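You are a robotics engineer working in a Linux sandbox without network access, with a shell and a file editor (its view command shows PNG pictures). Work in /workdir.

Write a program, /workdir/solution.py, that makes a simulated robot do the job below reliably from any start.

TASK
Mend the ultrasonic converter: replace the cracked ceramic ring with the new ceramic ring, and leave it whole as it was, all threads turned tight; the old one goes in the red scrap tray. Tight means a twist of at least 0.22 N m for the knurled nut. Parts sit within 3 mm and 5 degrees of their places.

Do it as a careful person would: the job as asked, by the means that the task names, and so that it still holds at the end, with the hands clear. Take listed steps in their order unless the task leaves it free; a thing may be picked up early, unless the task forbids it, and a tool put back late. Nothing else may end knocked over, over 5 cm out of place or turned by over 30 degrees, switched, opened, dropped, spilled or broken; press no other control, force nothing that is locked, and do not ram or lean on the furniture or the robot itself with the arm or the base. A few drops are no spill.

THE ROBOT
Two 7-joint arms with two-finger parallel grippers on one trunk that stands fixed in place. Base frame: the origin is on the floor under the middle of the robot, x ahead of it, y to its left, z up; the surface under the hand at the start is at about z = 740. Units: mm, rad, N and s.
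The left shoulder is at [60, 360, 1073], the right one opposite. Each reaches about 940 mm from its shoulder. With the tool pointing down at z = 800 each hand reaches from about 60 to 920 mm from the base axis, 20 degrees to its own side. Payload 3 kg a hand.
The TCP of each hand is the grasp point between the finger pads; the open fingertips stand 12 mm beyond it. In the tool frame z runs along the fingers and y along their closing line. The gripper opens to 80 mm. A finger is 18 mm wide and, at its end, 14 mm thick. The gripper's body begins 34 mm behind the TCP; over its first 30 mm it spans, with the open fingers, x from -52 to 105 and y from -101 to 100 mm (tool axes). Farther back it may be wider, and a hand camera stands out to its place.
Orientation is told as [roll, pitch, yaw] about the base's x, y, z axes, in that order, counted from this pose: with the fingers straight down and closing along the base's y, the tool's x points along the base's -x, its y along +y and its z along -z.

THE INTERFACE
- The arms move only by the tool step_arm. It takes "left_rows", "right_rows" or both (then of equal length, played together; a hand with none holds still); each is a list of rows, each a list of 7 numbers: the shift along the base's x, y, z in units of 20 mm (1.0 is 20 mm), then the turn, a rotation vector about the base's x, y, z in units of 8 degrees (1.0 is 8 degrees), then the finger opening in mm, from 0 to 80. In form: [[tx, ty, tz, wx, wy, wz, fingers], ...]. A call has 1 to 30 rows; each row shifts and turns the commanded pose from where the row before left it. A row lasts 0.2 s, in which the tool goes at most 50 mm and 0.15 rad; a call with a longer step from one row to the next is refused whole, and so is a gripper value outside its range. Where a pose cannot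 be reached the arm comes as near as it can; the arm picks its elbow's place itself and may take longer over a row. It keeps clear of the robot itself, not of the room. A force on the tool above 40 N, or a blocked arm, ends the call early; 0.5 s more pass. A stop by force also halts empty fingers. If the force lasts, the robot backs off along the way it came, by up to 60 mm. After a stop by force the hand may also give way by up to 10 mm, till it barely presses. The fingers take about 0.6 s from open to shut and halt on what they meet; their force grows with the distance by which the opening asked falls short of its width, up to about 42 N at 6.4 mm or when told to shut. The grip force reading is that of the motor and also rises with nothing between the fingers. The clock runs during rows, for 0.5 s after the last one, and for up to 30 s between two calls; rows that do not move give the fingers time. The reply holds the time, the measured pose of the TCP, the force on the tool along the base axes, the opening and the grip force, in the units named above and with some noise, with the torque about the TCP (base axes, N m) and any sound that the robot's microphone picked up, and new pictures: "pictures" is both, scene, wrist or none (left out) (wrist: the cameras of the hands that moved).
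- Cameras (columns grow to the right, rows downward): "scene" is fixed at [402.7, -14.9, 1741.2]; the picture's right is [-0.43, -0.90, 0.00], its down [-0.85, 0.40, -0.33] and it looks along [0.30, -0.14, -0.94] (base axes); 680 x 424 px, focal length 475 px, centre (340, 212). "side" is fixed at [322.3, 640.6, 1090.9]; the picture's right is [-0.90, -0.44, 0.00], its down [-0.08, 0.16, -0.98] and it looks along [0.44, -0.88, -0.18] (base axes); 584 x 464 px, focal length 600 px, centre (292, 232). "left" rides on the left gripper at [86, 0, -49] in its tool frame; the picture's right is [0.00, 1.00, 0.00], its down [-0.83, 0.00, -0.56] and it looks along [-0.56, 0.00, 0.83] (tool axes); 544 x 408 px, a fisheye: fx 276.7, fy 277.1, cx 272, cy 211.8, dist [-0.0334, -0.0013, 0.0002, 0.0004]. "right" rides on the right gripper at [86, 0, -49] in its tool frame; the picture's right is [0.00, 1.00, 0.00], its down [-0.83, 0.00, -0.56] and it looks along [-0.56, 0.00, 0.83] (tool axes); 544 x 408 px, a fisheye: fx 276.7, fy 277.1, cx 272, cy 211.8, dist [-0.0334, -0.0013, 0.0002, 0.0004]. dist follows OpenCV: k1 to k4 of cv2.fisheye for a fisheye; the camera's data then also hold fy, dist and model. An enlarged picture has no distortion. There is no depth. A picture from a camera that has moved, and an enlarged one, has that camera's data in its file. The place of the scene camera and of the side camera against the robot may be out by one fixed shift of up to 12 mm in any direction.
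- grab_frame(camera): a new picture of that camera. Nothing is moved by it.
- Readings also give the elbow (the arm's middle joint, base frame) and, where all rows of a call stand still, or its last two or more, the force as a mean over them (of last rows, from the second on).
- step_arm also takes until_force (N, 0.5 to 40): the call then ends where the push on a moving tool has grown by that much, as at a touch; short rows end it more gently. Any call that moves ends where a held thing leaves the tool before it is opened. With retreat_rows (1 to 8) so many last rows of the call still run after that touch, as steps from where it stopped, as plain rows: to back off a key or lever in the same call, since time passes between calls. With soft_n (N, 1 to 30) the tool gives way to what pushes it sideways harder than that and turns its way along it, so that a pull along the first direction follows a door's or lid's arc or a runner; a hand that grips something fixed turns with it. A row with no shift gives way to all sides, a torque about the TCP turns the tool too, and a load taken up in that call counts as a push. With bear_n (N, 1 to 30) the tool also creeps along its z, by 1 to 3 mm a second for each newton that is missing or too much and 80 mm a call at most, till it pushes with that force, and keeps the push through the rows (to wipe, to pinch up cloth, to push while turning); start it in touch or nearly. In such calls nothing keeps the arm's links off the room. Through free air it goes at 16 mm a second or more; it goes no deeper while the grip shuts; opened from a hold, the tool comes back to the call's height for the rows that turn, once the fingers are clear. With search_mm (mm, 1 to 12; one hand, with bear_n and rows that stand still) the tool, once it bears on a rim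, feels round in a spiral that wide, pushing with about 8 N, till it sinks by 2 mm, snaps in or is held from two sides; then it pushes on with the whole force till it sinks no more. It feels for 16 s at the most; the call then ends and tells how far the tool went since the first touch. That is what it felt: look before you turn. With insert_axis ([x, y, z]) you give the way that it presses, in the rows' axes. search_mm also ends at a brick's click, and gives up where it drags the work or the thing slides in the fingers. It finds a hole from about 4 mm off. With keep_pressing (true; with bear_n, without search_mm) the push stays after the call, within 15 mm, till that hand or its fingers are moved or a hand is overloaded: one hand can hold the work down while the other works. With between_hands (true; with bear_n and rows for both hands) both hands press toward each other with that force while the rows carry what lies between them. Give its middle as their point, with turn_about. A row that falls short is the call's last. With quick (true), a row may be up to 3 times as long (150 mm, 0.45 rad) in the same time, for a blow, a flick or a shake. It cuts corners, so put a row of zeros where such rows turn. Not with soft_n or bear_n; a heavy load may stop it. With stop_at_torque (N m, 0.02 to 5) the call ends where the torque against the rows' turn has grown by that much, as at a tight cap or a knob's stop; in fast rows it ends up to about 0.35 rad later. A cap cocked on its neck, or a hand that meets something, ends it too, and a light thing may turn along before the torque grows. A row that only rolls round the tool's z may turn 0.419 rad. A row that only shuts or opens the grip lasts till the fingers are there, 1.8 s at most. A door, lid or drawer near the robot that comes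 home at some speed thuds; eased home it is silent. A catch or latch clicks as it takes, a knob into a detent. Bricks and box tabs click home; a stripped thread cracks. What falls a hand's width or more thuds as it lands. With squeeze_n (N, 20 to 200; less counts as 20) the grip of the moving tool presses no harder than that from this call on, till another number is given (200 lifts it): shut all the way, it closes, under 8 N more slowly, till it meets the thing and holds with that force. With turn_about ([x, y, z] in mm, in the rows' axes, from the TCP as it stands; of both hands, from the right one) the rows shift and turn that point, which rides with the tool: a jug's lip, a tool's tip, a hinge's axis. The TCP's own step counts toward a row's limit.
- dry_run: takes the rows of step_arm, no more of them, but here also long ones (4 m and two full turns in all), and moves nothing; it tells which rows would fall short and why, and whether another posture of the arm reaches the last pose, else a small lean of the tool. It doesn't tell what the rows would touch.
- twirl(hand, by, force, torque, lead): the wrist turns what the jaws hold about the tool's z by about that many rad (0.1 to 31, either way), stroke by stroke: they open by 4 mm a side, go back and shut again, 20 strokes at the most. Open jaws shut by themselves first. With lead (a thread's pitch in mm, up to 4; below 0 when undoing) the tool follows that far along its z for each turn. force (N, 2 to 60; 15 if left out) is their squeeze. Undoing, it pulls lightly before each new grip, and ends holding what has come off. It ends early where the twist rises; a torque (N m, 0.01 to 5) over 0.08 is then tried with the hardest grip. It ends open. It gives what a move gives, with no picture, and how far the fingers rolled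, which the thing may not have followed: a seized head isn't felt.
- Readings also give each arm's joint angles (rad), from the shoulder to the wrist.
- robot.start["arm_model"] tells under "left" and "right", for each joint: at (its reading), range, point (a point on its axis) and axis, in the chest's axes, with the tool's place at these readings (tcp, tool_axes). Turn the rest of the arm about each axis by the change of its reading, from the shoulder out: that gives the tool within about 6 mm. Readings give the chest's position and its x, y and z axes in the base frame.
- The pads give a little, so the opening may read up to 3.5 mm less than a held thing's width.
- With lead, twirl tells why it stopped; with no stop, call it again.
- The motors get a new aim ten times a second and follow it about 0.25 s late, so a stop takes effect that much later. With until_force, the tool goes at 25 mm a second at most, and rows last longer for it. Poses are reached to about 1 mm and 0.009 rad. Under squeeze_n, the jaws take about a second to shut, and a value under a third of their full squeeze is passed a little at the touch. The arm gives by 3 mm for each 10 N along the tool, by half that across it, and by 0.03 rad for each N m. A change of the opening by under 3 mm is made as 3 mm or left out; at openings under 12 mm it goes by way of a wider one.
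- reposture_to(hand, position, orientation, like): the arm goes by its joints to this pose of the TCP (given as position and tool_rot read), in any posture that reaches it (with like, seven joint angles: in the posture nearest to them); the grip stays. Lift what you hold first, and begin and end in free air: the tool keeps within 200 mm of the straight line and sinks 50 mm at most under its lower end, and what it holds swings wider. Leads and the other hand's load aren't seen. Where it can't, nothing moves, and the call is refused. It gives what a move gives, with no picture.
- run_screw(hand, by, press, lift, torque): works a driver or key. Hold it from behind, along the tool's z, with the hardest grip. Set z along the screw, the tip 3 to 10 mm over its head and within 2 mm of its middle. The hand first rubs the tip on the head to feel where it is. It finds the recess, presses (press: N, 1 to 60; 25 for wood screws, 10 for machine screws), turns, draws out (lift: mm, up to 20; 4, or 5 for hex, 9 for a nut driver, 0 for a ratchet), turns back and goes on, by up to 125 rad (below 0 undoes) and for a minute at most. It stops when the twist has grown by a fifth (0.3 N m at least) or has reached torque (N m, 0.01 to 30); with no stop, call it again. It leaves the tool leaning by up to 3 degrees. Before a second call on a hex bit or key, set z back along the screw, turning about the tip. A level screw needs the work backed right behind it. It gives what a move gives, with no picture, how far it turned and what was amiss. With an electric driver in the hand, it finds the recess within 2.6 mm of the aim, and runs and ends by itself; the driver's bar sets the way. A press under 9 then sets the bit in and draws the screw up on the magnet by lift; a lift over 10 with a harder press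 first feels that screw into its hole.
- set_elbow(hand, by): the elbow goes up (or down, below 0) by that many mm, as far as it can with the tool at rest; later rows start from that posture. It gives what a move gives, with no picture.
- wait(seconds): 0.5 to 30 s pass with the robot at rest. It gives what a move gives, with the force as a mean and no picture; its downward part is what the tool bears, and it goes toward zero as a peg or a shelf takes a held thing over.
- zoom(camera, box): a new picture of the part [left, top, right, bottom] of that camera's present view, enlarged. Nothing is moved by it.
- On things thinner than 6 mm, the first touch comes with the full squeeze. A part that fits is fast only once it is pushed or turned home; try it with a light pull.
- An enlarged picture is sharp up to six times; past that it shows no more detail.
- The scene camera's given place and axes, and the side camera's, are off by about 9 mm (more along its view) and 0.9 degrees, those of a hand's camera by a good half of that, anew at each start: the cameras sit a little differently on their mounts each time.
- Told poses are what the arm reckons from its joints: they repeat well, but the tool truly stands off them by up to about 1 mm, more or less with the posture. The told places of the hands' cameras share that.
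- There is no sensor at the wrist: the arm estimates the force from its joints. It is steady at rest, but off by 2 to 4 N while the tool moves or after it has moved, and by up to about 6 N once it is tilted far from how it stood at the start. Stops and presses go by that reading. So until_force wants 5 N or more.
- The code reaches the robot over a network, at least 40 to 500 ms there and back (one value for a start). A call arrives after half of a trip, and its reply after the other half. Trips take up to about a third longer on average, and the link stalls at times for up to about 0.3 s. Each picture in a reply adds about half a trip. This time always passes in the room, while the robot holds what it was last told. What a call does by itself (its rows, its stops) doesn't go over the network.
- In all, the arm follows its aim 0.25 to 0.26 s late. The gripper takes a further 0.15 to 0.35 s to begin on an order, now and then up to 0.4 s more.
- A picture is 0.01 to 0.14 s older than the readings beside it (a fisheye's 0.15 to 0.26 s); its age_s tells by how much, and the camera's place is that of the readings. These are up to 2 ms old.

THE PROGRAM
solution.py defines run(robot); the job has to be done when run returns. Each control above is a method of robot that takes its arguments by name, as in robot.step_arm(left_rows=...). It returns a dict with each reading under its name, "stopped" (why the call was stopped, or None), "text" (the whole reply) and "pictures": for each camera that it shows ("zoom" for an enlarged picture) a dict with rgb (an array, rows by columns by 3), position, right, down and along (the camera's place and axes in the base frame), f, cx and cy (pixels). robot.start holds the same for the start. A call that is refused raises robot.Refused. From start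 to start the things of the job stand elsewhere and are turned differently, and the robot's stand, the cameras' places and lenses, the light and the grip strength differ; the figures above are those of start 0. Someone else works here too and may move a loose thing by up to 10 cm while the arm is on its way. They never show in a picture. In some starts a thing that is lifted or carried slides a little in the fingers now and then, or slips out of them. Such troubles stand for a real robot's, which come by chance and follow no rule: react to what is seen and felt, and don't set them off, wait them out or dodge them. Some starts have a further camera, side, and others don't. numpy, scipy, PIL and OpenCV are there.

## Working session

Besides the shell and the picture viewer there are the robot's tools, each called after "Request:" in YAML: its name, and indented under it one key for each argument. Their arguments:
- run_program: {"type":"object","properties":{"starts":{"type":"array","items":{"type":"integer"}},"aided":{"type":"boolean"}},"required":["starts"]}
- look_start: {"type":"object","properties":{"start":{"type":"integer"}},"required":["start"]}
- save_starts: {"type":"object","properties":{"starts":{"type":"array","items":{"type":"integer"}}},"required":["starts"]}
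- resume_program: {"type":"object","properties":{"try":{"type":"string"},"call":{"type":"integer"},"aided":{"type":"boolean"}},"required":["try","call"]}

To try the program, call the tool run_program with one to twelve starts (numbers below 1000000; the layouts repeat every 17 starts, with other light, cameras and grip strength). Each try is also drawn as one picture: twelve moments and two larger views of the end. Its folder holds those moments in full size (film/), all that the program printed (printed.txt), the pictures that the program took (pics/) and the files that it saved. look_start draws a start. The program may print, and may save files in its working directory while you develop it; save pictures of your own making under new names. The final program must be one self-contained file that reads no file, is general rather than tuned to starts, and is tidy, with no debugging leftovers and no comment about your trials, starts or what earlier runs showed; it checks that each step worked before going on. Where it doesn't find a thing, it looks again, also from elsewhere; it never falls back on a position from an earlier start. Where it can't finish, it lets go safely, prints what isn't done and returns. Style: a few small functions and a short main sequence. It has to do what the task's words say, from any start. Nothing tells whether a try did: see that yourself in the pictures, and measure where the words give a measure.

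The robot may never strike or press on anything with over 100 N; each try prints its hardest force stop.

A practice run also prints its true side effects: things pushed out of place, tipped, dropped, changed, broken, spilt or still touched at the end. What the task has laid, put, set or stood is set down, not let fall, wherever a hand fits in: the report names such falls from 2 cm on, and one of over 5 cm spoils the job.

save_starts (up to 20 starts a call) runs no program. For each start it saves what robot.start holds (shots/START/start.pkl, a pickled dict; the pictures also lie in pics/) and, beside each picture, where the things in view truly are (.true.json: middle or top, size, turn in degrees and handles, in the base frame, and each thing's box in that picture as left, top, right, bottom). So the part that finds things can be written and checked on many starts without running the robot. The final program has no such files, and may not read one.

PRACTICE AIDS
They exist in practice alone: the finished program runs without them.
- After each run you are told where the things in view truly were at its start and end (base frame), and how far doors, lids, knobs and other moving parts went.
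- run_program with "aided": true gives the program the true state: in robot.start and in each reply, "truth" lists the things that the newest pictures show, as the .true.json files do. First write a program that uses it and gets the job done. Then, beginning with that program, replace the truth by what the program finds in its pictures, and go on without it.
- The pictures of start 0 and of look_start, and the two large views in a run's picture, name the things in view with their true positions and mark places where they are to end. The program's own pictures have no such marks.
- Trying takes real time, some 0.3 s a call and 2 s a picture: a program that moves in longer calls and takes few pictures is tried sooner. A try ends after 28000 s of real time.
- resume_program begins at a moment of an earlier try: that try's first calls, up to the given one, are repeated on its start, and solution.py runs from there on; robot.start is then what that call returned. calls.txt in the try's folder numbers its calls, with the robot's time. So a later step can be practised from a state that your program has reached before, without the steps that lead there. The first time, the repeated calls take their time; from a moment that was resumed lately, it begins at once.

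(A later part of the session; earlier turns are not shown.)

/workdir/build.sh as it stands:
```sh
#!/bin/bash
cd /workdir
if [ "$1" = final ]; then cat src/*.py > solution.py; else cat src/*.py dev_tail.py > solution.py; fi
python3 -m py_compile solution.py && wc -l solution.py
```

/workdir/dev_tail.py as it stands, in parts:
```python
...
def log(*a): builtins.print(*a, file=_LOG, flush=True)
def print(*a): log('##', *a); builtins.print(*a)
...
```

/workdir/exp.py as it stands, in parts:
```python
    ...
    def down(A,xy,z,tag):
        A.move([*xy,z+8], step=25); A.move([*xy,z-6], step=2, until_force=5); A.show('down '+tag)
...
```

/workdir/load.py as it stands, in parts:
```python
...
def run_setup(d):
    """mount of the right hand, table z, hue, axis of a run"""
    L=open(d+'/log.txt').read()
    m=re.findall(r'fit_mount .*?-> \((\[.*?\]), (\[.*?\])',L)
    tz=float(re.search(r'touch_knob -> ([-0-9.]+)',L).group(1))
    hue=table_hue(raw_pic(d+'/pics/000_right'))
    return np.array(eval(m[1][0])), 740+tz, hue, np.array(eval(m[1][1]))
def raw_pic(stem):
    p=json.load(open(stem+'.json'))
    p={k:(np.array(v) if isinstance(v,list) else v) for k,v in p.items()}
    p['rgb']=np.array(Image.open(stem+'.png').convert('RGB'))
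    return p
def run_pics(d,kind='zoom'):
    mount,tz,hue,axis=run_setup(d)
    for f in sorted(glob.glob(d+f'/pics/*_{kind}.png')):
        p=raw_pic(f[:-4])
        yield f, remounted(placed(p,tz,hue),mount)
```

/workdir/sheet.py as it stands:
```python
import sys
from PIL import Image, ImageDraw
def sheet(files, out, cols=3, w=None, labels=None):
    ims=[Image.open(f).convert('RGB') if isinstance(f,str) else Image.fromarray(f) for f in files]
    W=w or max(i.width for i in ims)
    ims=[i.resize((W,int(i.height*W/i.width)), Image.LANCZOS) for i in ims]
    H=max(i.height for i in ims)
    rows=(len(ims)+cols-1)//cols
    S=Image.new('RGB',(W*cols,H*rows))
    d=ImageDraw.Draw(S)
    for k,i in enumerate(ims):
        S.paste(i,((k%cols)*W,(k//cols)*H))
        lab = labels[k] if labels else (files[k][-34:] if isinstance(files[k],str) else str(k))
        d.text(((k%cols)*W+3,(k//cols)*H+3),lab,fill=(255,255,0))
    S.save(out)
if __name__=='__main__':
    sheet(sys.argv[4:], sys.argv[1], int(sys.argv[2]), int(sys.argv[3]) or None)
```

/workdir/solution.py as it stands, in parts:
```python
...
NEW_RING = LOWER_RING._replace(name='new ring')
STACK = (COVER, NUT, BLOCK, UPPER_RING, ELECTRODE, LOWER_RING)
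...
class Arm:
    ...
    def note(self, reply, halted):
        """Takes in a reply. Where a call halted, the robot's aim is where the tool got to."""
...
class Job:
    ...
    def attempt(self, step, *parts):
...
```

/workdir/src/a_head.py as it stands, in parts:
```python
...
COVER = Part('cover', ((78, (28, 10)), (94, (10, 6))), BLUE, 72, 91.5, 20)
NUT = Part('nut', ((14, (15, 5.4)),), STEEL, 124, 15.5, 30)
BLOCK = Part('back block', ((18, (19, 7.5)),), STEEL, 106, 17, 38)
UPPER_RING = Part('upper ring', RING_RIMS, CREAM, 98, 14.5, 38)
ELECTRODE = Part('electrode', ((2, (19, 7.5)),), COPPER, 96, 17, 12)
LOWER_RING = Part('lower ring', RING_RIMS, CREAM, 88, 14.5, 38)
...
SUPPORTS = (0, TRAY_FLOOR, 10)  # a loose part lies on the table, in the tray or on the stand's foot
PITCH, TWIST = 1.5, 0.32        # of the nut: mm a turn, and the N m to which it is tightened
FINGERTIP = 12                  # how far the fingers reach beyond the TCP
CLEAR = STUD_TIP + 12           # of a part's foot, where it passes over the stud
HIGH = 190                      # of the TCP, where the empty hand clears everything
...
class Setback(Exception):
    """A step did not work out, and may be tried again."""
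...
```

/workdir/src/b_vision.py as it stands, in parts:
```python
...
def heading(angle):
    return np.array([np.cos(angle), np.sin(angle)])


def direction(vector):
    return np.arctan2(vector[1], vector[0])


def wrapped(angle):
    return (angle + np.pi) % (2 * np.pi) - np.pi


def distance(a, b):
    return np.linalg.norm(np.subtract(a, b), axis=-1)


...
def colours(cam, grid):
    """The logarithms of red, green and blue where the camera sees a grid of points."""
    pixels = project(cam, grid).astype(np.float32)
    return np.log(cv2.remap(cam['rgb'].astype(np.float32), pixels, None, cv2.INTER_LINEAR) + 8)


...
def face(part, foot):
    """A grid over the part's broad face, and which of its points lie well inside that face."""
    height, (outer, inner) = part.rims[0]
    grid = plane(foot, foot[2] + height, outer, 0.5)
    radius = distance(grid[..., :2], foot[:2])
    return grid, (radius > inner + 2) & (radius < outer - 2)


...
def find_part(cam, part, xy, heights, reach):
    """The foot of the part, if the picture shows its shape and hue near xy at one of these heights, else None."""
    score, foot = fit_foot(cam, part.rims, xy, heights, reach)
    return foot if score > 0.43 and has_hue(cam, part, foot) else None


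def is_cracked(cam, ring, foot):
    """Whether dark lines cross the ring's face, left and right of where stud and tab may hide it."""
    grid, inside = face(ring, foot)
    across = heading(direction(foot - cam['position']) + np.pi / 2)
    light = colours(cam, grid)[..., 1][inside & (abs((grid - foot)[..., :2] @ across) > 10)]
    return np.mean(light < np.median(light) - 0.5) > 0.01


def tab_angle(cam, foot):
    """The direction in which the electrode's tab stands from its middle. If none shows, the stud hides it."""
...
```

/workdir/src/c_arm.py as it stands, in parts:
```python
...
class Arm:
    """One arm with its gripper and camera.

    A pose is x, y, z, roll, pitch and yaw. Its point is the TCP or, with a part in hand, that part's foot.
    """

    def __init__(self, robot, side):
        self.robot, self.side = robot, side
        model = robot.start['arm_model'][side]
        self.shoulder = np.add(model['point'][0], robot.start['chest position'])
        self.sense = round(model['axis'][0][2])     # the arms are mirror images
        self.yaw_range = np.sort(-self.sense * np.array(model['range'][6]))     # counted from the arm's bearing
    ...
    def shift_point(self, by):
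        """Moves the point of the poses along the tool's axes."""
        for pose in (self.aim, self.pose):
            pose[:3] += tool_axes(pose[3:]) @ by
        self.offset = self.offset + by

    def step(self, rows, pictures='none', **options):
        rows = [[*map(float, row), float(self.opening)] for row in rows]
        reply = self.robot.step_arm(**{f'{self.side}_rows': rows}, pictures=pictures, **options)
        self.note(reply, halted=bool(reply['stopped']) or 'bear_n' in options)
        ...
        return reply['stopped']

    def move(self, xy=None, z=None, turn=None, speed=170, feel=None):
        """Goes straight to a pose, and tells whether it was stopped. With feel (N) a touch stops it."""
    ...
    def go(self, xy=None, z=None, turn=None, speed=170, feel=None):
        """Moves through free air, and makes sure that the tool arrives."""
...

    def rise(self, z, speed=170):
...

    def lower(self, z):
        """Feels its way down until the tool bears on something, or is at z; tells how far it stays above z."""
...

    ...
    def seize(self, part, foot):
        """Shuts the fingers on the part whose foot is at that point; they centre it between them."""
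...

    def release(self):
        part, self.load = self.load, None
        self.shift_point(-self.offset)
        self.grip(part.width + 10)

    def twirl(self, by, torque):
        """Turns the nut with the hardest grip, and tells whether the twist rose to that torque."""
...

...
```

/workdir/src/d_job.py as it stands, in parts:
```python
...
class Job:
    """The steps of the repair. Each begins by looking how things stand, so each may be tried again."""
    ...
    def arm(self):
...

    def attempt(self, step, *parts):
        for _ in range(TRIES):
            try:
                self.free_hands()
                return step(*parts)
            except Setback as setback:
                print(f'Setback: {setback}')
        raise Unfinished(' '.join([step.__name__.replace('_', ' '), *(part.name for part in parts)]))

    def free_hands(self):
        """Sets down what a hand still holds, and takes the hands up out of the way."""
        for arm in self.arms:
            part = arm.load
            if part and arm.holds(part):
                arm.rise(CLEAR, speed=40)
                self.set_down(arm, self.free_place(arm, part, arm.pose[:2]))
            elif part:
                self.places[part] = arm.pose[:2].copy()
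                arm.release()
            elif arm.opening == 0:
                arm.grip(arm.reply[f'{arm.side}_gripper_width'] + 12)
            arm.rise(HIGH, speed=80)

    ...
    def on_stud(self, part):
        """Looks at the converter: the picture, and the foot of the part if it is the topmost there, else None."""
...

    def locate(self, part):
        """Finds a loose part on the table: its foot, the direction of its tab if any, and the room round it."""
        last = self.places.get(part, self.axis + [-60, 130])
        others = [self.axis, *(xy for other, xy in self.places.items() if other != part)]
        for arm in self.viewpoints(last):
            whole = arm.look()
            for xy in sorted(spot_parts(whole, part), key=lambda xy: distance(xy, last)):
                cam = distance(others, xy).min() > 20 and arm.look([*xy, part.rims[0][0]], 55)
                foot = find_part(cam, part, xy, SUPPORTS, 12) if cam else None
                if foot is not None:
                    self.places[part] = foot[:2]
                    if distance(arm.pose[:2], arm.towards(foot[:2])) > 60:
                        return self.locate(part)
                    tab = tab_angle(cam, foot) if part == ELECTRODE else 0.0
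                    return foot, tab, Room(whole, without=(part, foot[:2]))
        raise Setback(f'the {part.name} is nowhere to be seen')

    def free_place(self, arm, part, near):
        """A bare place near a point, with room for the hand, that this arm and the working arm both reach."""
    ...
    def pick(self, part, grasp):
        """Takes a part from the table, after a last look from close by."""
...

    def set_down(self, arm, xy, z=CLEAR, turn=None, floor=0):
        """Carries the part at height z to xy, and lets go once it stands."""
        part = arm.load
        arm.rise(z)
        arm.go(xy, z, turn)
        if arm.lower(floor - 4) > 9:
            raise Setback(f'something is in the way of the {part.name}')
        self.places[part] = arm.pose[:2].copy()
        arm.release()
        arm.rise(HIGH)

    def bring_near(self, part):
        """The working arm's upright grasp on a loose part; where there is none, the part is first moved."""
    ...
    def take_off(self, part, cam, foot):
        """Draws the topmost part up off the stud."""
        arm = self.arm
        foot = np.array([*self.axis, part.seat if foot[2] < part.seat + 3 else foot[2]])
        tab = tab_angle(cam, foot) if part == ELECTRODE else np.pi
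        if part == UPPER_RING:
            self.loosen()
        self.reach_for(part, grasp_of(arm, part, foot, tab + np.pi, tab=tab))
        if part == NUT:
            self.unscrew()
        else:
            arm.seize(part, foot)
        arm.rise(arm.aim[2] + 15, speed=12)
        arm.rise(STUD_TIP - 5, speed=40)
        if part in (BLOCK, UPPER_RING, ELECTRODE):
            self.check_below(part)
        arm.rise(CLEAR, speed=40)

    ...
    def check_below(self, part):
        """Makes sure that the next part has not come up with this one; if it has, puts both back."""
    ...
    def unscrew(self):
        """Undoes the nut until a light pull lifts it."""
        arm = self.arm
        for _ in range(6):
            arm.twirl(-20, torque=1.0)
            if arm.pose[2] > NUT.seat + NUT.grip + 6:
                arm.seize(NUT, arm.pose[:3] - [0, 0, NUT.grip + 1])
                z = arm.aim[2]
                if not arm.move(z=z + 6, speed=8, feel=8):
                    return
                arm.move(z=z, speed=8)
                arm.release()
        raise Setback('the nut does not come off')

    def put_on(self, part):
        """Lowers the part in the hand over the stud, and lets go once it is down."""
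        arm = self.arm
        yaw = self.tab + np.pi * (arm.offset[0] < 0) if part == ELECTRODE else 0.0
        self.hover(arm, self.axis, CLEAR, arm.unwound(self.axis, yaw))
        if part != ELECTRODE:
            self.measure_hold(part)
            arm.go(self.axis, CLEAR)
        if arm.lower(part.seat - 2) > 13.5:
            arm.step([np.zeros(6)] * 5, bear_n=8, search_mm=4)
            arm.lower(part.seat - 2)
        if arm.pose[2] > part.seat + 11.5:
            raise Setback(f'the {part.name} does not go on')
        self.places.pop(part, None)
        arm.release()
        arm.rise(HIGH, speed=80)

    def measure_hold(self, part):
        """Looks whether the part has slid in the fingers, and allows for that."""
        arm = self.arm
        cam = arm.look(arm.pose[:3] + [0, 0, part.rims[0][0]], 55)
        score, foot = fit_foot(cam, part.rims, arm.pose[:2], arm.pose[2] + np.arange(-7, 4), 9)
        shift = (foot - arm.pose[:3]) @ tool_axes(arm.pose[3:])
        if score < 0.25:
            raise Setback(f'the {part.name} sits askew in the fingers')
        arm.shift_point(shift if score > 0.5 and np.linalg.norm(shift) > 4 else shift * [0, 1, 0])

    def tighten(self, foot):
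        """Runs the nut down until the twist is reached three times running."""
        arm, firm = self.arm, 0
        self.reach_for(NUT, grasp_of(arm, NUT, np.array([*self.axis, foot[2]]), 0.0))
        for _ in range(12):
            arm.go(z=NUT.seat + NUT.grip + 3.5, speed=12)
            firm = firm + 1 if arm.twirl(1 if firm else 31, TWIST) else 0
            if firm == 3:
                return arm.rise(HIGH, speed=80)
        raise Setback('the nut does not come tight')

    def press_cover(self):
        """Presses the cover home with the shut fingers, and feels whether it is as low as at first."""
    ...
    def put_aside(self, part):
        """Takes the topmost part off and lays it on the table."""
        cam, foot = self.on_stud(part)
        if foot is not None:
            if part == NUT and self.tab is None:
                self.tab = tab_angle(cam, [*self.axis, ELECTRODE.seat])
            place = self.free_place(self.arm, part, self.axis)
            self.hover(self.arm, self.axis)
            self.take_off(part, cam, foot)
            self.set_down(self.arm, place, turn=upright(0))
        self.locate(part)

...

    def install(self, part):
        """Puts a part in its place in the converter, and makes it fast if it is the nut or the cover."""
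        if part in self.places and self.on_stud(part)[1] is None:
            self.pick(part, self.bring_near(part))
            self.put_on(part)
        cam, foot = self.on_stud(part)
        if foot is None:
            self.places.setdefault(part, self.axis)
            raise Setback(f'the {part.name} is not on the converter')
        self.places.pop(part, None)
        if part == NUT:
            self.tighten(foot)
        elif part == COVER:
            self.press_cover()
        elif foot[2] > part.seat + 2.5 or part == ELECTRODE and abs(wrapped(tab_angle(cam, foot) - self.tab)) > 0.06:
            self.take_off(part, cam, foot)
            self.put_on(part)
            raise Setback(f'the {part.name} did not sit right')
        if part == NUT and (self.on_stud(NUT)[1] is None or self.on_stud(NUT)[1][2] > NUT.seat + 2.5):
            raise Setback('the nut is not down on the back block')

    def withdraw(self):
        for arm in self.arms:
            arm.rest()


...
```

```bash
cd /workdir && python3 - <<'E'
import re,glob,collections
import numpy as np
S=collections.defaultdict(list)
for d in sorted(glob.glob('runs/02[34]_start*')):
    L=open(d+'/log.txt').read().split('\n')
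    for i,l in enumerate(L):
        m=re.match(r'>+ (on_stud|check_below) (.*)',l)
        if m:
            for k in range(i+1,min(i+14,len(L))):
                if 'fit_foot' in L[k]:
                    sc=float(re.search(r'-> \(([-0-9.]+)',L[k]).group(1))
                    found='None' not in L[k+1] if m.group(1)=='on_stud' else 'came up' not in ' '.join(L[k:k+25])
                    S[(m.group(1),m.group(2),found)].append(sc); break
for k in sorted(S): print(k,len(S[k]),min(S[k]),np.median(S[k]),max(S[k]))
E
cat > t12.py <<'E'
exec(open('load.py').read())
import sys
def dark(cam, ring, foot):
    grid, inside = face(ring, foot)
    across = heading(direction(foot - cam['position']) + np.pi / 2)
    light = colours(cam, grid)[..., 1][inside & (abs((grid - foot)[..., :2] @ across) > 10)]
    return round(float(np.mean(light < np.median(light) - 0.5)),3), round(float(np.median(light)-np.percentile(light,1)),2)
for d in sys.argv[1:]:
    axis=run_setup(d)[3]
    out=[]
    for f,cam in run_pics(d):
        if distance(cam['position'],[axis[0]-86,axis[1],239])<22 and cam['along'][0]>0.5 and int(f[-12:-9])<330:
            for part in (UPPER_RING,LOWER_RING):
                foot=find_part(cam,part,axis,[part.seat],3)
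                if foot is not None: out.append((f[-12:-9],part.name[0])+dark(cam,part,foot))
    print(d[-7:],out)
E
python3 t12.py runs/024_start{18,19,20,21,22,23,24,25,26,31,32}
```

```text
('check_below', 'back block', True) 22 0.44 0.515 0.58
('check_below', 'electrode', True) 25 0.56 0.61 0.64
('check_below', 'upper ring', False) 3 0.15 0.58 0.59
('check_below', 'upper ring', True) 22 0.58 0.63 0.64
('on_stud', 'back block', False) 21 0.06 0.11 0.22
('on_stud', 'back block', True) 41 0.67 0.72 0.76
('on_stud', 'cover', False) 23 0.07 0.12 0.16
('on_stud', 'cover', True) 74 0.49 0.61 0.67
('on_stud', 'electrode', False) 43 0.59 0.63 0.66
('on_stud', 'electrode', True) 43 0.6 0.63 0.69
('on_stud', 'lower ring', True) 22 0.59 0.62 0.63
('on_stud', 'new ring', False) 22 0.18 0.2 0.23
('on_stud', 'new ring', True) 22 0.6 0.64 0.66
('on_stud', 'nut', False) 20 0.16 0.2 0.29
('on_stud', 'nut', True) 77 0.57 0.65 0.92
('on_stud', 'upper ring', False) 19 0.38 0.48 0.61
('on_stud', 'upper ring', True) 65 0.59 0.65 0.69
start18 [('204', 'u', 0.0, 0.07), ('207', 'u', 0.0, 0.07), ('271', 'l', 0.056, 1.37), ('328', 'l', 0.0, 0.07)]
start19 [('199', 'u', 0.0, 0.09), ('202', 'u', 0.0, 0.09), ('266', 'l', 0.063, 1.45), ('322', 'l', 0.0, 0.09), ('325', 'l', 0.0, 0.08)]
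start20 [('204', 'u', 0.0, 0.1), ('207', 'u', 0.0, 0.09), ('271', 'l', 0.056, 1.29), ('327', 'l', 0.0, 0.09)]
start21 [('211', 'u', 0.0, 0.07), ('214', 'u', 0.0, 0.07), ('278', 'l', 0.066, 1.48)]
start22 [('205', 'u', 0.0, 0.08), ('208', 'u', 0.0, 0.08), ('272', 'l', 0.064, 1.47), ('329', 'l', 0.0, 0.09)]
start23 [('208', 'u', 0.0, 0.09), ('211', 'u', 0.0, 0.08), ('277', 'l', 0.061, 1.52)]
start24 [('206', 'u', 0.0, 0.08), ('209', 'u', 0.0, 0.09), ('273', 'l', 0.058, 1.42)]
start25 [('204', 'u', 0.0, 0.11), ('207', 'u', 0.0, 0.1), ('271', 'l', 0.062, 1.53), ('328', 'l', 0.0, 0.1)]
start26 [('205', 'u', 0.0, 0.07), ('208', 'u', 0.0, 0.07), ('272', 'l', 0.066, 1.59), ('329', 'l', 0.0, 0.07)]
start31 [('195', 'u', 0.0, 0.07), ('198', 'u', 0.0, 0.07), ('262', 'l', 0.061, 1.45), ('319', 'l', 0.0, 0.07), ('322', 'l', 0.0, 0.07)]
start32 [('167', 'u', 0.0, 0.08), ('170', 'u', 0.0, 0.08), ('235', 'l', 0.058, 1.43), ('292', 'l', 0.0, 0.07), ('295', 'l', 0.0, 0.07)]
```

```bash
cd /workdir && cat > ed.py <<'E'
def sub(path, old, new):
    s=open('/workdir/src/'+path).read()
    assert s.count(old)==1, (path, old, s.count(old))
    open('/workdir/src/'+path,'w').write(s.replace(old,new))
E
python3 - <<'E'
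import sys; sys.path.insert(0,'/workdir')
from ed import sub
sub('b_vision.py','score > 0.43 and','score > 0.4 and')
sub('c_arm.py','''        self.shift_point(-self.offset)
''','''        self.shift_point(-self.offset * [1, 0, 1])
''')
sub('c_arm.py','''Its point is the TCP or, with a part in hand, that part's foot.''','''Its point is the middle of the jaws or, with a part in hand, that part's foot.''')
sub('d_job.py','''        if part in (BLOCK, UPPER_RING, ELECTRODE):
            self.check_below(part)''','''        if part in (UPPER_RING, ELECTRODE):
            self.check_below(part)''')
sub('d_job.py','''        for _ in range(6):
            arm.twirl(-20, torque=1.0)
            if arm.pose[2] > NUT.seat + NUT.grip + 6:
                arm.seize(NUT, arm.pose[:3] - [0, 0, NUT.grip + 1])
                z = arm.aim[2]
                if not arm.move(z=z + 6, speed=8, feel=8):
                    return
                arm.move(z=z, speed=8)
                arm.release()
''','''        for _ in range(8):
            arm.twirl(-20, torque=1.0)
            arm.seize(NUT, arm.pose[:3] - [0, 0, NUT.grip])
            if not arm.move(z=arm.aim[2] + 8, speed=8, feel=8):
                return
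            arm.release()
            arm.go(self.axis, NUT.seat + NUT.grip + 6, speed=12)
''')
sub('d_job.py','''    def set_down(self, arm, xy, z=CLEAR, turn=None, floor=0):
        """Carries the part at height z to xy, and lets go once it stands."""''','''    def set_down(self, arm, xy, z=CLEAR, turn=None, floor=0, slack=6):
        """Carries the part at height z to xy, and lets go once it stands, at most slack above the floor."""''')
sub('d_job.py','''        if arm.lower(floor - 4) > 9:
''','''        arm.lower(floor - 10)
        if arm.pose[2] > floor + slack:
''')
sub('d_job.py','''self.set_down(arm, self.free_place(arm, part, arm.pose[:2]))''','''self.set_down(arm, self.free_place(arm, part, arm.pose[:2]), slack=40)''')
sub('d_job.py','''        if part != ELECTRODE:
            self.measure_hold(part)
            arm.go(self.axis, CLEAR)
        if arm.lower(part.seat - 2) > 13.5:
            arm.step([np.zeros(6)] * 5, bear_n=8, search_mm=4)
            arm.lower(part.seat - 2)
        if arm.pose[2] > part.seat + 11.5:
            raise Setback(f'the {part.name} does not go on')
        self.places.pop(part, None)
''','''        if part not in (ELECTRODE, COVER):     # the fingers hide these
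            self.measure_hold(part)
            arm.go(self.axis, CLEAR)
        deepest = part.seat + THREAD * (part == NUT) - 4
        if arm.lower(deepest) > 9:
            arm.step([np.zeros(6)] * 5, bear_n=8, search_mm=4)
            if arm.lower(deepest) > 9:
                raise Setback(f'the {part.name} does not go on')
        self.places[part] = self.axis
''')
sub('a_head.py','''PITCH, TWIST = 1.5, 0.32        # of the nut: mm a turn, and the N m to which it is tightened
''','''PITCH, THREAD = 1.5, 9          # how far the nut goes in one turn, and in all
TWIST = 0.32                    # the N m to which it is tightened
''')
sub('d_job.py','''        if score < 0.25:
            raise Setback(f'the {part.name} sits askew in the fingers')
        arm.shift_point(shift if score > 0.5 and np.linalg.norm(shift) > 4 else shift * [0, 1, 0])''','''        if score < 0.35:
            raise Setback(f'the {part.name} sits askew in the fingers')
        arm.shift_point(shift if np.linalg.norm(shift) > 3.5 else shift * [0, 1, 0])''')
sub('d_job.py','''        """Looks whether the part has slid in the fingers, and allows for that."""''','''        """Looks where the jaws have centred the part and whether it has slid in them, and allows for both."""''')
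s=open('/workdir/src/d_job.py').read()
a=s.index('    def install(self, part):'); b=s.index('    def withdraw(self):')
s=s[:a]+'''    def install(self, part):
        """Puts a part in its place in the converter, and makes it fast if it is the nut or the cover."""
        if distance(self.places[part], self.axis) > 30 or self.on_stud(part)[1] is None:
            self.pick(part, self.bring_near(part))
            self.put_on(part)
        cam, foot = self.confirm(part)
        if part == NUT:
            self.tighten(foot)
        elif part == COVER:
            self.press_cover()
        elif foot[2] > part.seat + 2.5 or part == ELECTRODE and abs(wrapped(tab_angle(cam, foot) - self.tab)) > 0.05:
            self.take_off(part, cam, foot)
            self.put_on(part)
            raise Setback(f'the {part.name} did not sit right')

'''+s[b:]
open('/workdir/src/d_job.py','w').write(s)
sub('d_job.py','''    def locate(self, part):''','''    def confirm(self, part):
        """The same, for a part that has to be there."""
        cam, foot = self.on_stud(part)
        if foot is None:
            raise Setback(f'the {part.name} is not on the converter')
        return cam, foot

    def locate(self, part):''')
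sub('d_job.py','''        cam, foot = self.on_stud(part)
        if foot is None:
            raise Setback(f'the {part.name} is not in its place')
        return is_cracked(cam, part, foot)''','''        cam, foot = self.confirm(part)
        return is_cracked(cam, part, foot)''')
sub('d_job.py','''            if firm == 3:
                return arm.rise(HIGH, speed=80)
        raise Setback('the nut does not come tight')''','''            if firm == 3:
                break
        arm.rise(HIGH, speed=80)
        if firm < 3 or self.confirm(NUT)[1][2] > NUT.seat + 2.5:
            raise Setback('the nut is not tight on the back block')''')
sub('d_job.py','''        """Runs the nut down until the twist is reached three times running."""''','''        """Runs the nut down until the twist is reached three times running, and looks whether it is down."""''')
sub('d_job.py','''            except Setback as setback:''','''            except (Setback, self.arm.robot.Refused) as setback:''')
E
sed -n '/def unscrew/,/def measure_hold/p' src/d_job.py
```

```text
    def unscrew(self):
        """Undoes the nut until a light pull lifts it."""
        arm = self.arm
        for _ in range(8):
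            arm.twirl(-20, torque=1.0)
            arm.seize(NUT, arm.pose[:3] - [0, 0, NUT.grip])
            if not arm.move(z=arm.aim[2] + 8, speed=8, feel=8):
                return
            arm.release()
            arm.go(self.axis, NUT.seat + NUT.grip + 6, speed=12)
        raise Setback('the nut does not come off')

    def put_on(self, part):
        """Lowers the part in the hand over the stud, and lets go once it is down."""
        arm = self.arm
        yaw = self.tab + np.pi * (arm.offset[0] < 0) if part == ELECTRODE else 0.0
        self.hover(arm, self.axis, CLEAR, arm.unwound(self.axis, yaw))
        if part not in (ELECTRODE, COVER):     # the fingers hide these
            self.measure_hold(part)
            arm.go(self.axis, CLEAR)
        deepest = part.seat + THREAD * (part == NUT) - 4
        if arm.lower(deepest) > 9:
            arm.step([np.zeros(6)] * 5, bear_n=8, search_mm=4)
            if arm.lower(deepest) > 9:
                raise Setback(f'the {part.name} does not go on')
        self.places[part] = self.axis
        arm.release()
        arm.rise(HIGH, speed=80)

    def measure_hold(self, part):
```

```bash
cd /workdir && python3 - <<'E'
import sys; sys.path.insert(0,'/workdir')
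from ed import sub
sub('d_job.py','''            if not arm.move(z=arm.aim[2] + 8, speed=8, feel=8):
                return
            arm.release()
''','''            z = arm.aim[2]
            if not arm.move(z=z + 8, speed=8, feel=8):
                return
            arm.move(z=z, speed=8)
            arm.release()
''')
sub('d_job.py','arm.lower(floor - 10)','arm.lower(floor - 5)')
E
cat > scen.py <<'E'
"""scen.py RUN CALL BODYFILE: solution.py that takes up the state of RUN at CALL and runs BODYFILE's scenario(job)"""
import sys,re,subprocess
run,call,body=sys.argv[1],int(sys.argv[2]),sys.argv[3]
exec(open('load.py').read())
L=open(run+'/log.txt').read().split('\n')
end=[i for i,l in enumerate(L) if re.match(r'\s+%d '%call,l)][0]
T='\n'.join(L[:end+6])
m=re.findall(r'fit_mount .*?-> \((\[.*?\]), (\[.*?\])',T)
tz=float(re.search(r'touch_knob -> ([-0-9.]+)',T).group(1))
tab=re.search(r'\n== tab_angle .*?-> ([0-9.]+)',T)
hue=[table_hue(raw_pic(run+'/pics/000_'+s)).tolist() for s in ('right','left')]
places={}; name=None
for l in L[:end+6]:
    k=re.match(r'>+ locate (.*)',l)
    if k: name=k.group(1).strip()
    k=re.match(r'=+ locate -> \((\[.*?\])',l)
    if k: places[name]=eval(k.group(1))[:2]
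subprocess.run('./build.sh')
open('solution.py','a').write(f'''

table_hue = lambda p: np.zeros(2)
def mend(job):
    for arm, mount, hue in zip(job.arms, ({m[1][0]}, {m[2][0]}), {hue}):
        arm.mount, arm.table_z, arm.table_hue = np.array(mount), 740 + {tz}, np.array(hue)
        arm.note(arm.reply, halted=True)
        arm.opening = round(arm.reply[arm.side + '_gripper_width'])
    job.axis, job.tab = np.array({m[1][1]}), {tab.group(1) if tab else None}
    job.places = {{p: np.array(xy) for p in (*STACK, NEW_RING) for n, xy in {places}.items() if n == p.name}}
    scenario(job)
_Job_init = Job.__init__
def _init(self, robot):
    robot.start = dict(robot.start, pictures={{'right': None, 'left': None}})
    global placed
    keep = placed; placed = lambda *a: None
    _Job_init(self, robot); placed = keep
Job.__init__ = _init
'''+open(body).read())
print(places)
E
grep -n "^> " runs/024_start20/log.txt | head -30; sed -n '/^> install new ring/,+3p' runs/024_start20/log.txt | cut -c1-150;  grep -B8 "^> install new ring" runs/024_start20/log.txt | cut -c1-150
```

```text
1:> find_converter
92:> find_spare
152:> is_the_cracked_one cover
154:> put_aside cover
193:> is_the_cracked_one nut
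195:> put_aside nut
242:> is_the_cracked_one back block
244:> put_aside back block
288:> is_the_cracked_one upper ring
298:> put_aside upper ring
349:> is_the_cracked_one electrode
351:> put_aside electrode
397:> is_the_cracked_one lower ring
399:> scrap lower ring
449:> install new ring
505:> install electrode
557:> install upper ring
612:> install back block
667:> install nut
754:> install cover
828:> withdraw
> install new ring
>> on_stud new ring
       261 t=583 r step_ 6x->48  p=[769.0, -11.3, 190.3] r=[-0.1, -0.2, 0.3] F=[0.5, -1.9, 0.1] w=47.6/0.1   
       262 t=584 r step_ 1x->48 {'pictures': 'wrist'} p=[769.1, -11.2, 190.4] r=[0.1, -0.3, 0.4] F=[0.7, -1.6, 0.0] w=47.6/0.1   
           true ring 609,131 z0 y-176 | electrode 628,-320 z0 y-179 | ring 770,-351 z0 y-89 | block 830,-300 z0 y-90 | nut 609,-232 z0 y89 | cover 610
=== fit_foot ((8, (19, 7.5))) [708.3, -201.9] -> (0.96, [708.2, -201.6, 4.0]) 0.1s
== locate -> ([708.2, -201.6, 4.0], 0.0, .) 
>> find_tray
       259 t=580 r step_ 1x->48  p=[708.1, -201.5, 220.7] r=[-0.3, 0.1, 0.0] F=[0.3, -2.6, -1.3] w=47.6/0.2   
       260 t=581 r step_ 1x->48 {'pictures': 'wrist'} p=[708.1, -201.5, 220.7] r=[-0.3, 0.1, 0.0] F=[0.3, -2.6, -1.4] w=47.6/0.1   
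=== spot_tray -> [707.2, -200.9] 0.0s
== find_tray -> ([707.2, -200.9], .) 
> install new ring
```

```bash
cd /workdir && mkdir -p scen && cat > scen/offset.py <<'E'
def scenario(job):
    put_on = Job.put_on
    done = set()
    def bad(self, part):
        axis = self.axis
        if part not in done:
            done.add(part)
            self.axis = axis + ([-2.8, 1.7] if len(done) % 2 else [2.6, -2.0])
        try: put_on(self, part)
        finally: self.axis = axis
    Job.put_on = bad
    for part in [NEW_RING, ELECTRODE, UPPER_RING, BLOCK, NUT, COVER]:
        job.attempt(job.install, part)
E
python3 scen.py runs/024_start20 260 scen/offset.py; tail -32 solution.py | head -20
```

```text
            side = 'left' if ('left_rows' in kw or kw.get('hand') == 'left' or kw.get('camera') == 'left') else 'right'
            opts = {k: v for k, v in kw.items() if k not in ('left_rows', 'right_rows', 'hand', 'camera') and v != 'none'}
            rows = kw.get(side + '_rows')
            if name == 'zoom': log('      %4d zoom' % s.n)
            else: log('      %4d t=%.0f %s %s %s %s p=%s r=%s F=%s w=%s/%s %s %s %s' % (s.n, r['t'], side[0], name[:5], '%dx->%g' % (len(rows), rows[-1][6]) if rows else '', opts or '', _r(np.array(r[side + '_position']) - [0, 0, 740]), _r(np.degrees(r[side + '_tool_rot'])), r[side + '_wrist_force'], r[side + '_gripper_width'], r[side + '_finger_force'], (r['stopped'] or '')[:110], r.get('fingers rolled', ''), [l for l in r['text'].split('\n') if 'sound' in l or 'heard' in l or 'search' in l or 'rolled' in l] or ''))
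            if name == 'zoom':
                ts = ['%s %g,%g z%g y%g%s' % (t['name'].replace('ceramic ', '').split()[-1 if 'crack' not in t['name'] else 0], *t['centre'][:2], t['foot_top_z'][0] - 740, t['yaw'], ' TILT %g' % t['tilt'] if t['tilt'] else '') for t in r.get('truth') or [] if 'centre' in t and t['name'] != 'leaflet']
                if ts: log('           true', ' | '.join(ts))
            return r
        return call
_DEPTH = [0]
def _traced(f, name):
    def g(*a, **k):
        shown = [_r(x) for x in a if not isinstance(x, (Job, dict, Room))]
        if name[0].isupper(): log('  ' * 0 + '>' * (_DEPTH[0] + 1), name[1:], *shown)
        _DEPTH[0] += 1; t0 = _time.process_time()
        try: out = f(*a, **k)
        finally: _DEPTH[0] -= 1
        if out is not None or not name[0].isupper(): log('=' * (_DEPTH[0] + 1), name.lstrip('J'), *([] if name[0].isupper() else shown[:2]), '->', _r(out, 3 if 'mount' in name else 1), '' if name[0].isupper() else '%.1fs' % (_time.process_time() - t0))
        return outTraceback (most recent call last):
  File "/workdir/scen.py", line 5, in <module>
    L=open(run+'/log.txt').read().split('\n')
           ~~~^~~~~~~~~~~
TypeError: unsupported operand type(s) for +: 'function' and 'str'
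```

Request:
resume_program:
  try: "024_start20"
  call: 260
  aided: true

```text
start 20: the program ran to its end; ended at 581 s after 0 calls; force stops 0; side effects: none; picture: runs/025_start20/film.png
truly, at the start (base frame, mm): ceramic ring middle [669.0, 180.0, 744.0], turned -176.0 degrees; converter cover middle [770.0, -10.0, 859.0], turned -90.0 degrees; red scrap tray top [710.0, -200.0, 744.0], turned -90.0 degrees; scrap tray middle [710.0, -200.0, 755.0], turned -90.0 degrees
truly, at the end (base frame, mm): ceramic ring middle [609.0, 131.0, 744.0], turned -176.0 degrees; copper electrode middle [628.0, -320.0, 749.0], turned -179.0 degrees; ceramic ring middle [770.0, -351.0, 744.0], turned -89.0 degrees; steel back block middle [830.0, -300.0, 749.0], turned -90.0 degrees; knurled nut middle [609.0, -232.0, 747.0], turned 89.0 degrees; converter cover middle [610.0, -10.0, 787.0], turned -90.0 degrees; cracked ceramic ring middle [709.0, -201.0, 748.0], turned -90.0 degrees; red scrap tray top [710.0, -200.0, 744.0], turned -90.0 degrees; scrap tray middle [710.0, -200.0, 755.0], turned -90.0 degrees; leaflet middle [1070.0, -126.0, 873.0], turned -89.0 degrees
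CRASH he converter
                                      ~~~^^^^^^^^^^^^^^^
  File "solution.py", line 321, in __init__
    self.table_z, self.table_hue = TABLE_Z, table_hue(robot.start['pictures'][side])
                                                      ~~~~~~~~~~~~~~~~~~~~~~~^^^^^^
KeyError: 'left'
```

```bash
cd /workdir && python3 - <<'E'
s=open('scen.py').read()
s=s.replace("run,call,body=sys.argv[1],int(sys.argv[2]),sys.argv[3]\nexec(open('load.py').read())","exec(open('load.py').read())\nrun,call,body=sys.argv[1],int(sys.argv[2]),sys.argv[3]")
open('scen.py','w').write(s)
E
python3 scen.py runs/024_start20 260 scen/offset.py && tail -32 solution.py | head -20 | cut -c1-200
```

```text
946 solution.py
{'new ring': [608.3, 130.4], 'cover': [608.7, -10.5], 'nut': [608.1, -231.8], 'back block': [829.5, -300.7], 'upper ring': [768.3, -350.7], 'electrode': [630.0, -320.2], 'lower ring': [708.2, -201.6]}
        log(traceback.format_exc()); builtins.print('CRASH', traceback.format_exc()[-300:])


table_hue = lambda p: np.zeros(2)
def mend(job):
    for arm, mount, hue in zip(job.arms, ([-3.454, -1.118, 4.772, -0.002, 0.013, 0.003], [-1.302, 2.512, -0.106, -0.0, -0.0, 0.004]), [[-0.20590448379516602, -0.20917224884033203], [-0.235109567642211
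        arm.mount, arm.table_z, arm.table_hue = np.array(mount), 740 + 0.9, np.array(hue)
        arm.note(arm.reply, halted=True)
        arm.opening = round(arm.reply[arm.side + '_gripper_width'])
    job.axis, job.tab = np.array([769.35, -10.504]), 3.14
    job.places = {p: np.array(xy) for p in (*STACK, NEW_RING) for n, xy in {'new ring': [608.3, 130.4], 'cover': [608.7, -10.5], 'nut': [608.1, -231.8], 'back block': [829.5, -300.7], 'upper ring': [7
    scenario(job)
_Job_init = Job.__init__
def _init(self, robot):
    robot.start = dict(robot.start, pictures={'right': None, 'left': None})
    global placed
    keep = placed; placed = lambda *a: None
    _Job_init(self, robot); placed = keep
Job.__init__ = _init
def scenario(job):
```

Request:
resume_program:
  try: "024_start20"
  call: 260
  aided: true

```text
start 20: the program ran to its end; ended at 1081 s after 207 calls; force stops 0; side effects: none; picture: runs/026_start20/film.png
truly, at the start (base frame, mm): ceramic ring middle [669.0, 180.0, 744.0], turned -176.0 degrees; converter cover middle [770.0, -10.0, 859.0], turned -90.0 degrees; red scrap tray top [710.0, -200.0, 744.0], turned -90.0 degrees; scrap tray middle [710.0, -200.0, 755.0], turned -90.0 degrees
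truly, at the end (base frame, mm): ceramic ring middle [770.0, -9.0, 832.0], turned -176.0 degrees; copper electrode middle [768.0, -10.0, 845.0], turned -179.0 degrees; ceramic ring middle [770.0, -9.0, 842.0], turned -89.0 degrees; steel back block middle [771.0, -11.0, 855.0], turned -90.0 degrees; knurled nut middle [770.0, -10.0, 871.0], turned 85.0 degrees; converter cover middle [770.0, -10.0, 859.0], turned -83.0 degrees; cracked ceramic ring middle [709.0, -201.0, 748.0], turned -90.0 degrees; red scrap tray top [710.0, -200.0, 744.0], turned -90.0 degrees; scrap tray middle [710.0, -200.0, 755.0], turned -90.0 degrees
The converter is mended.
```

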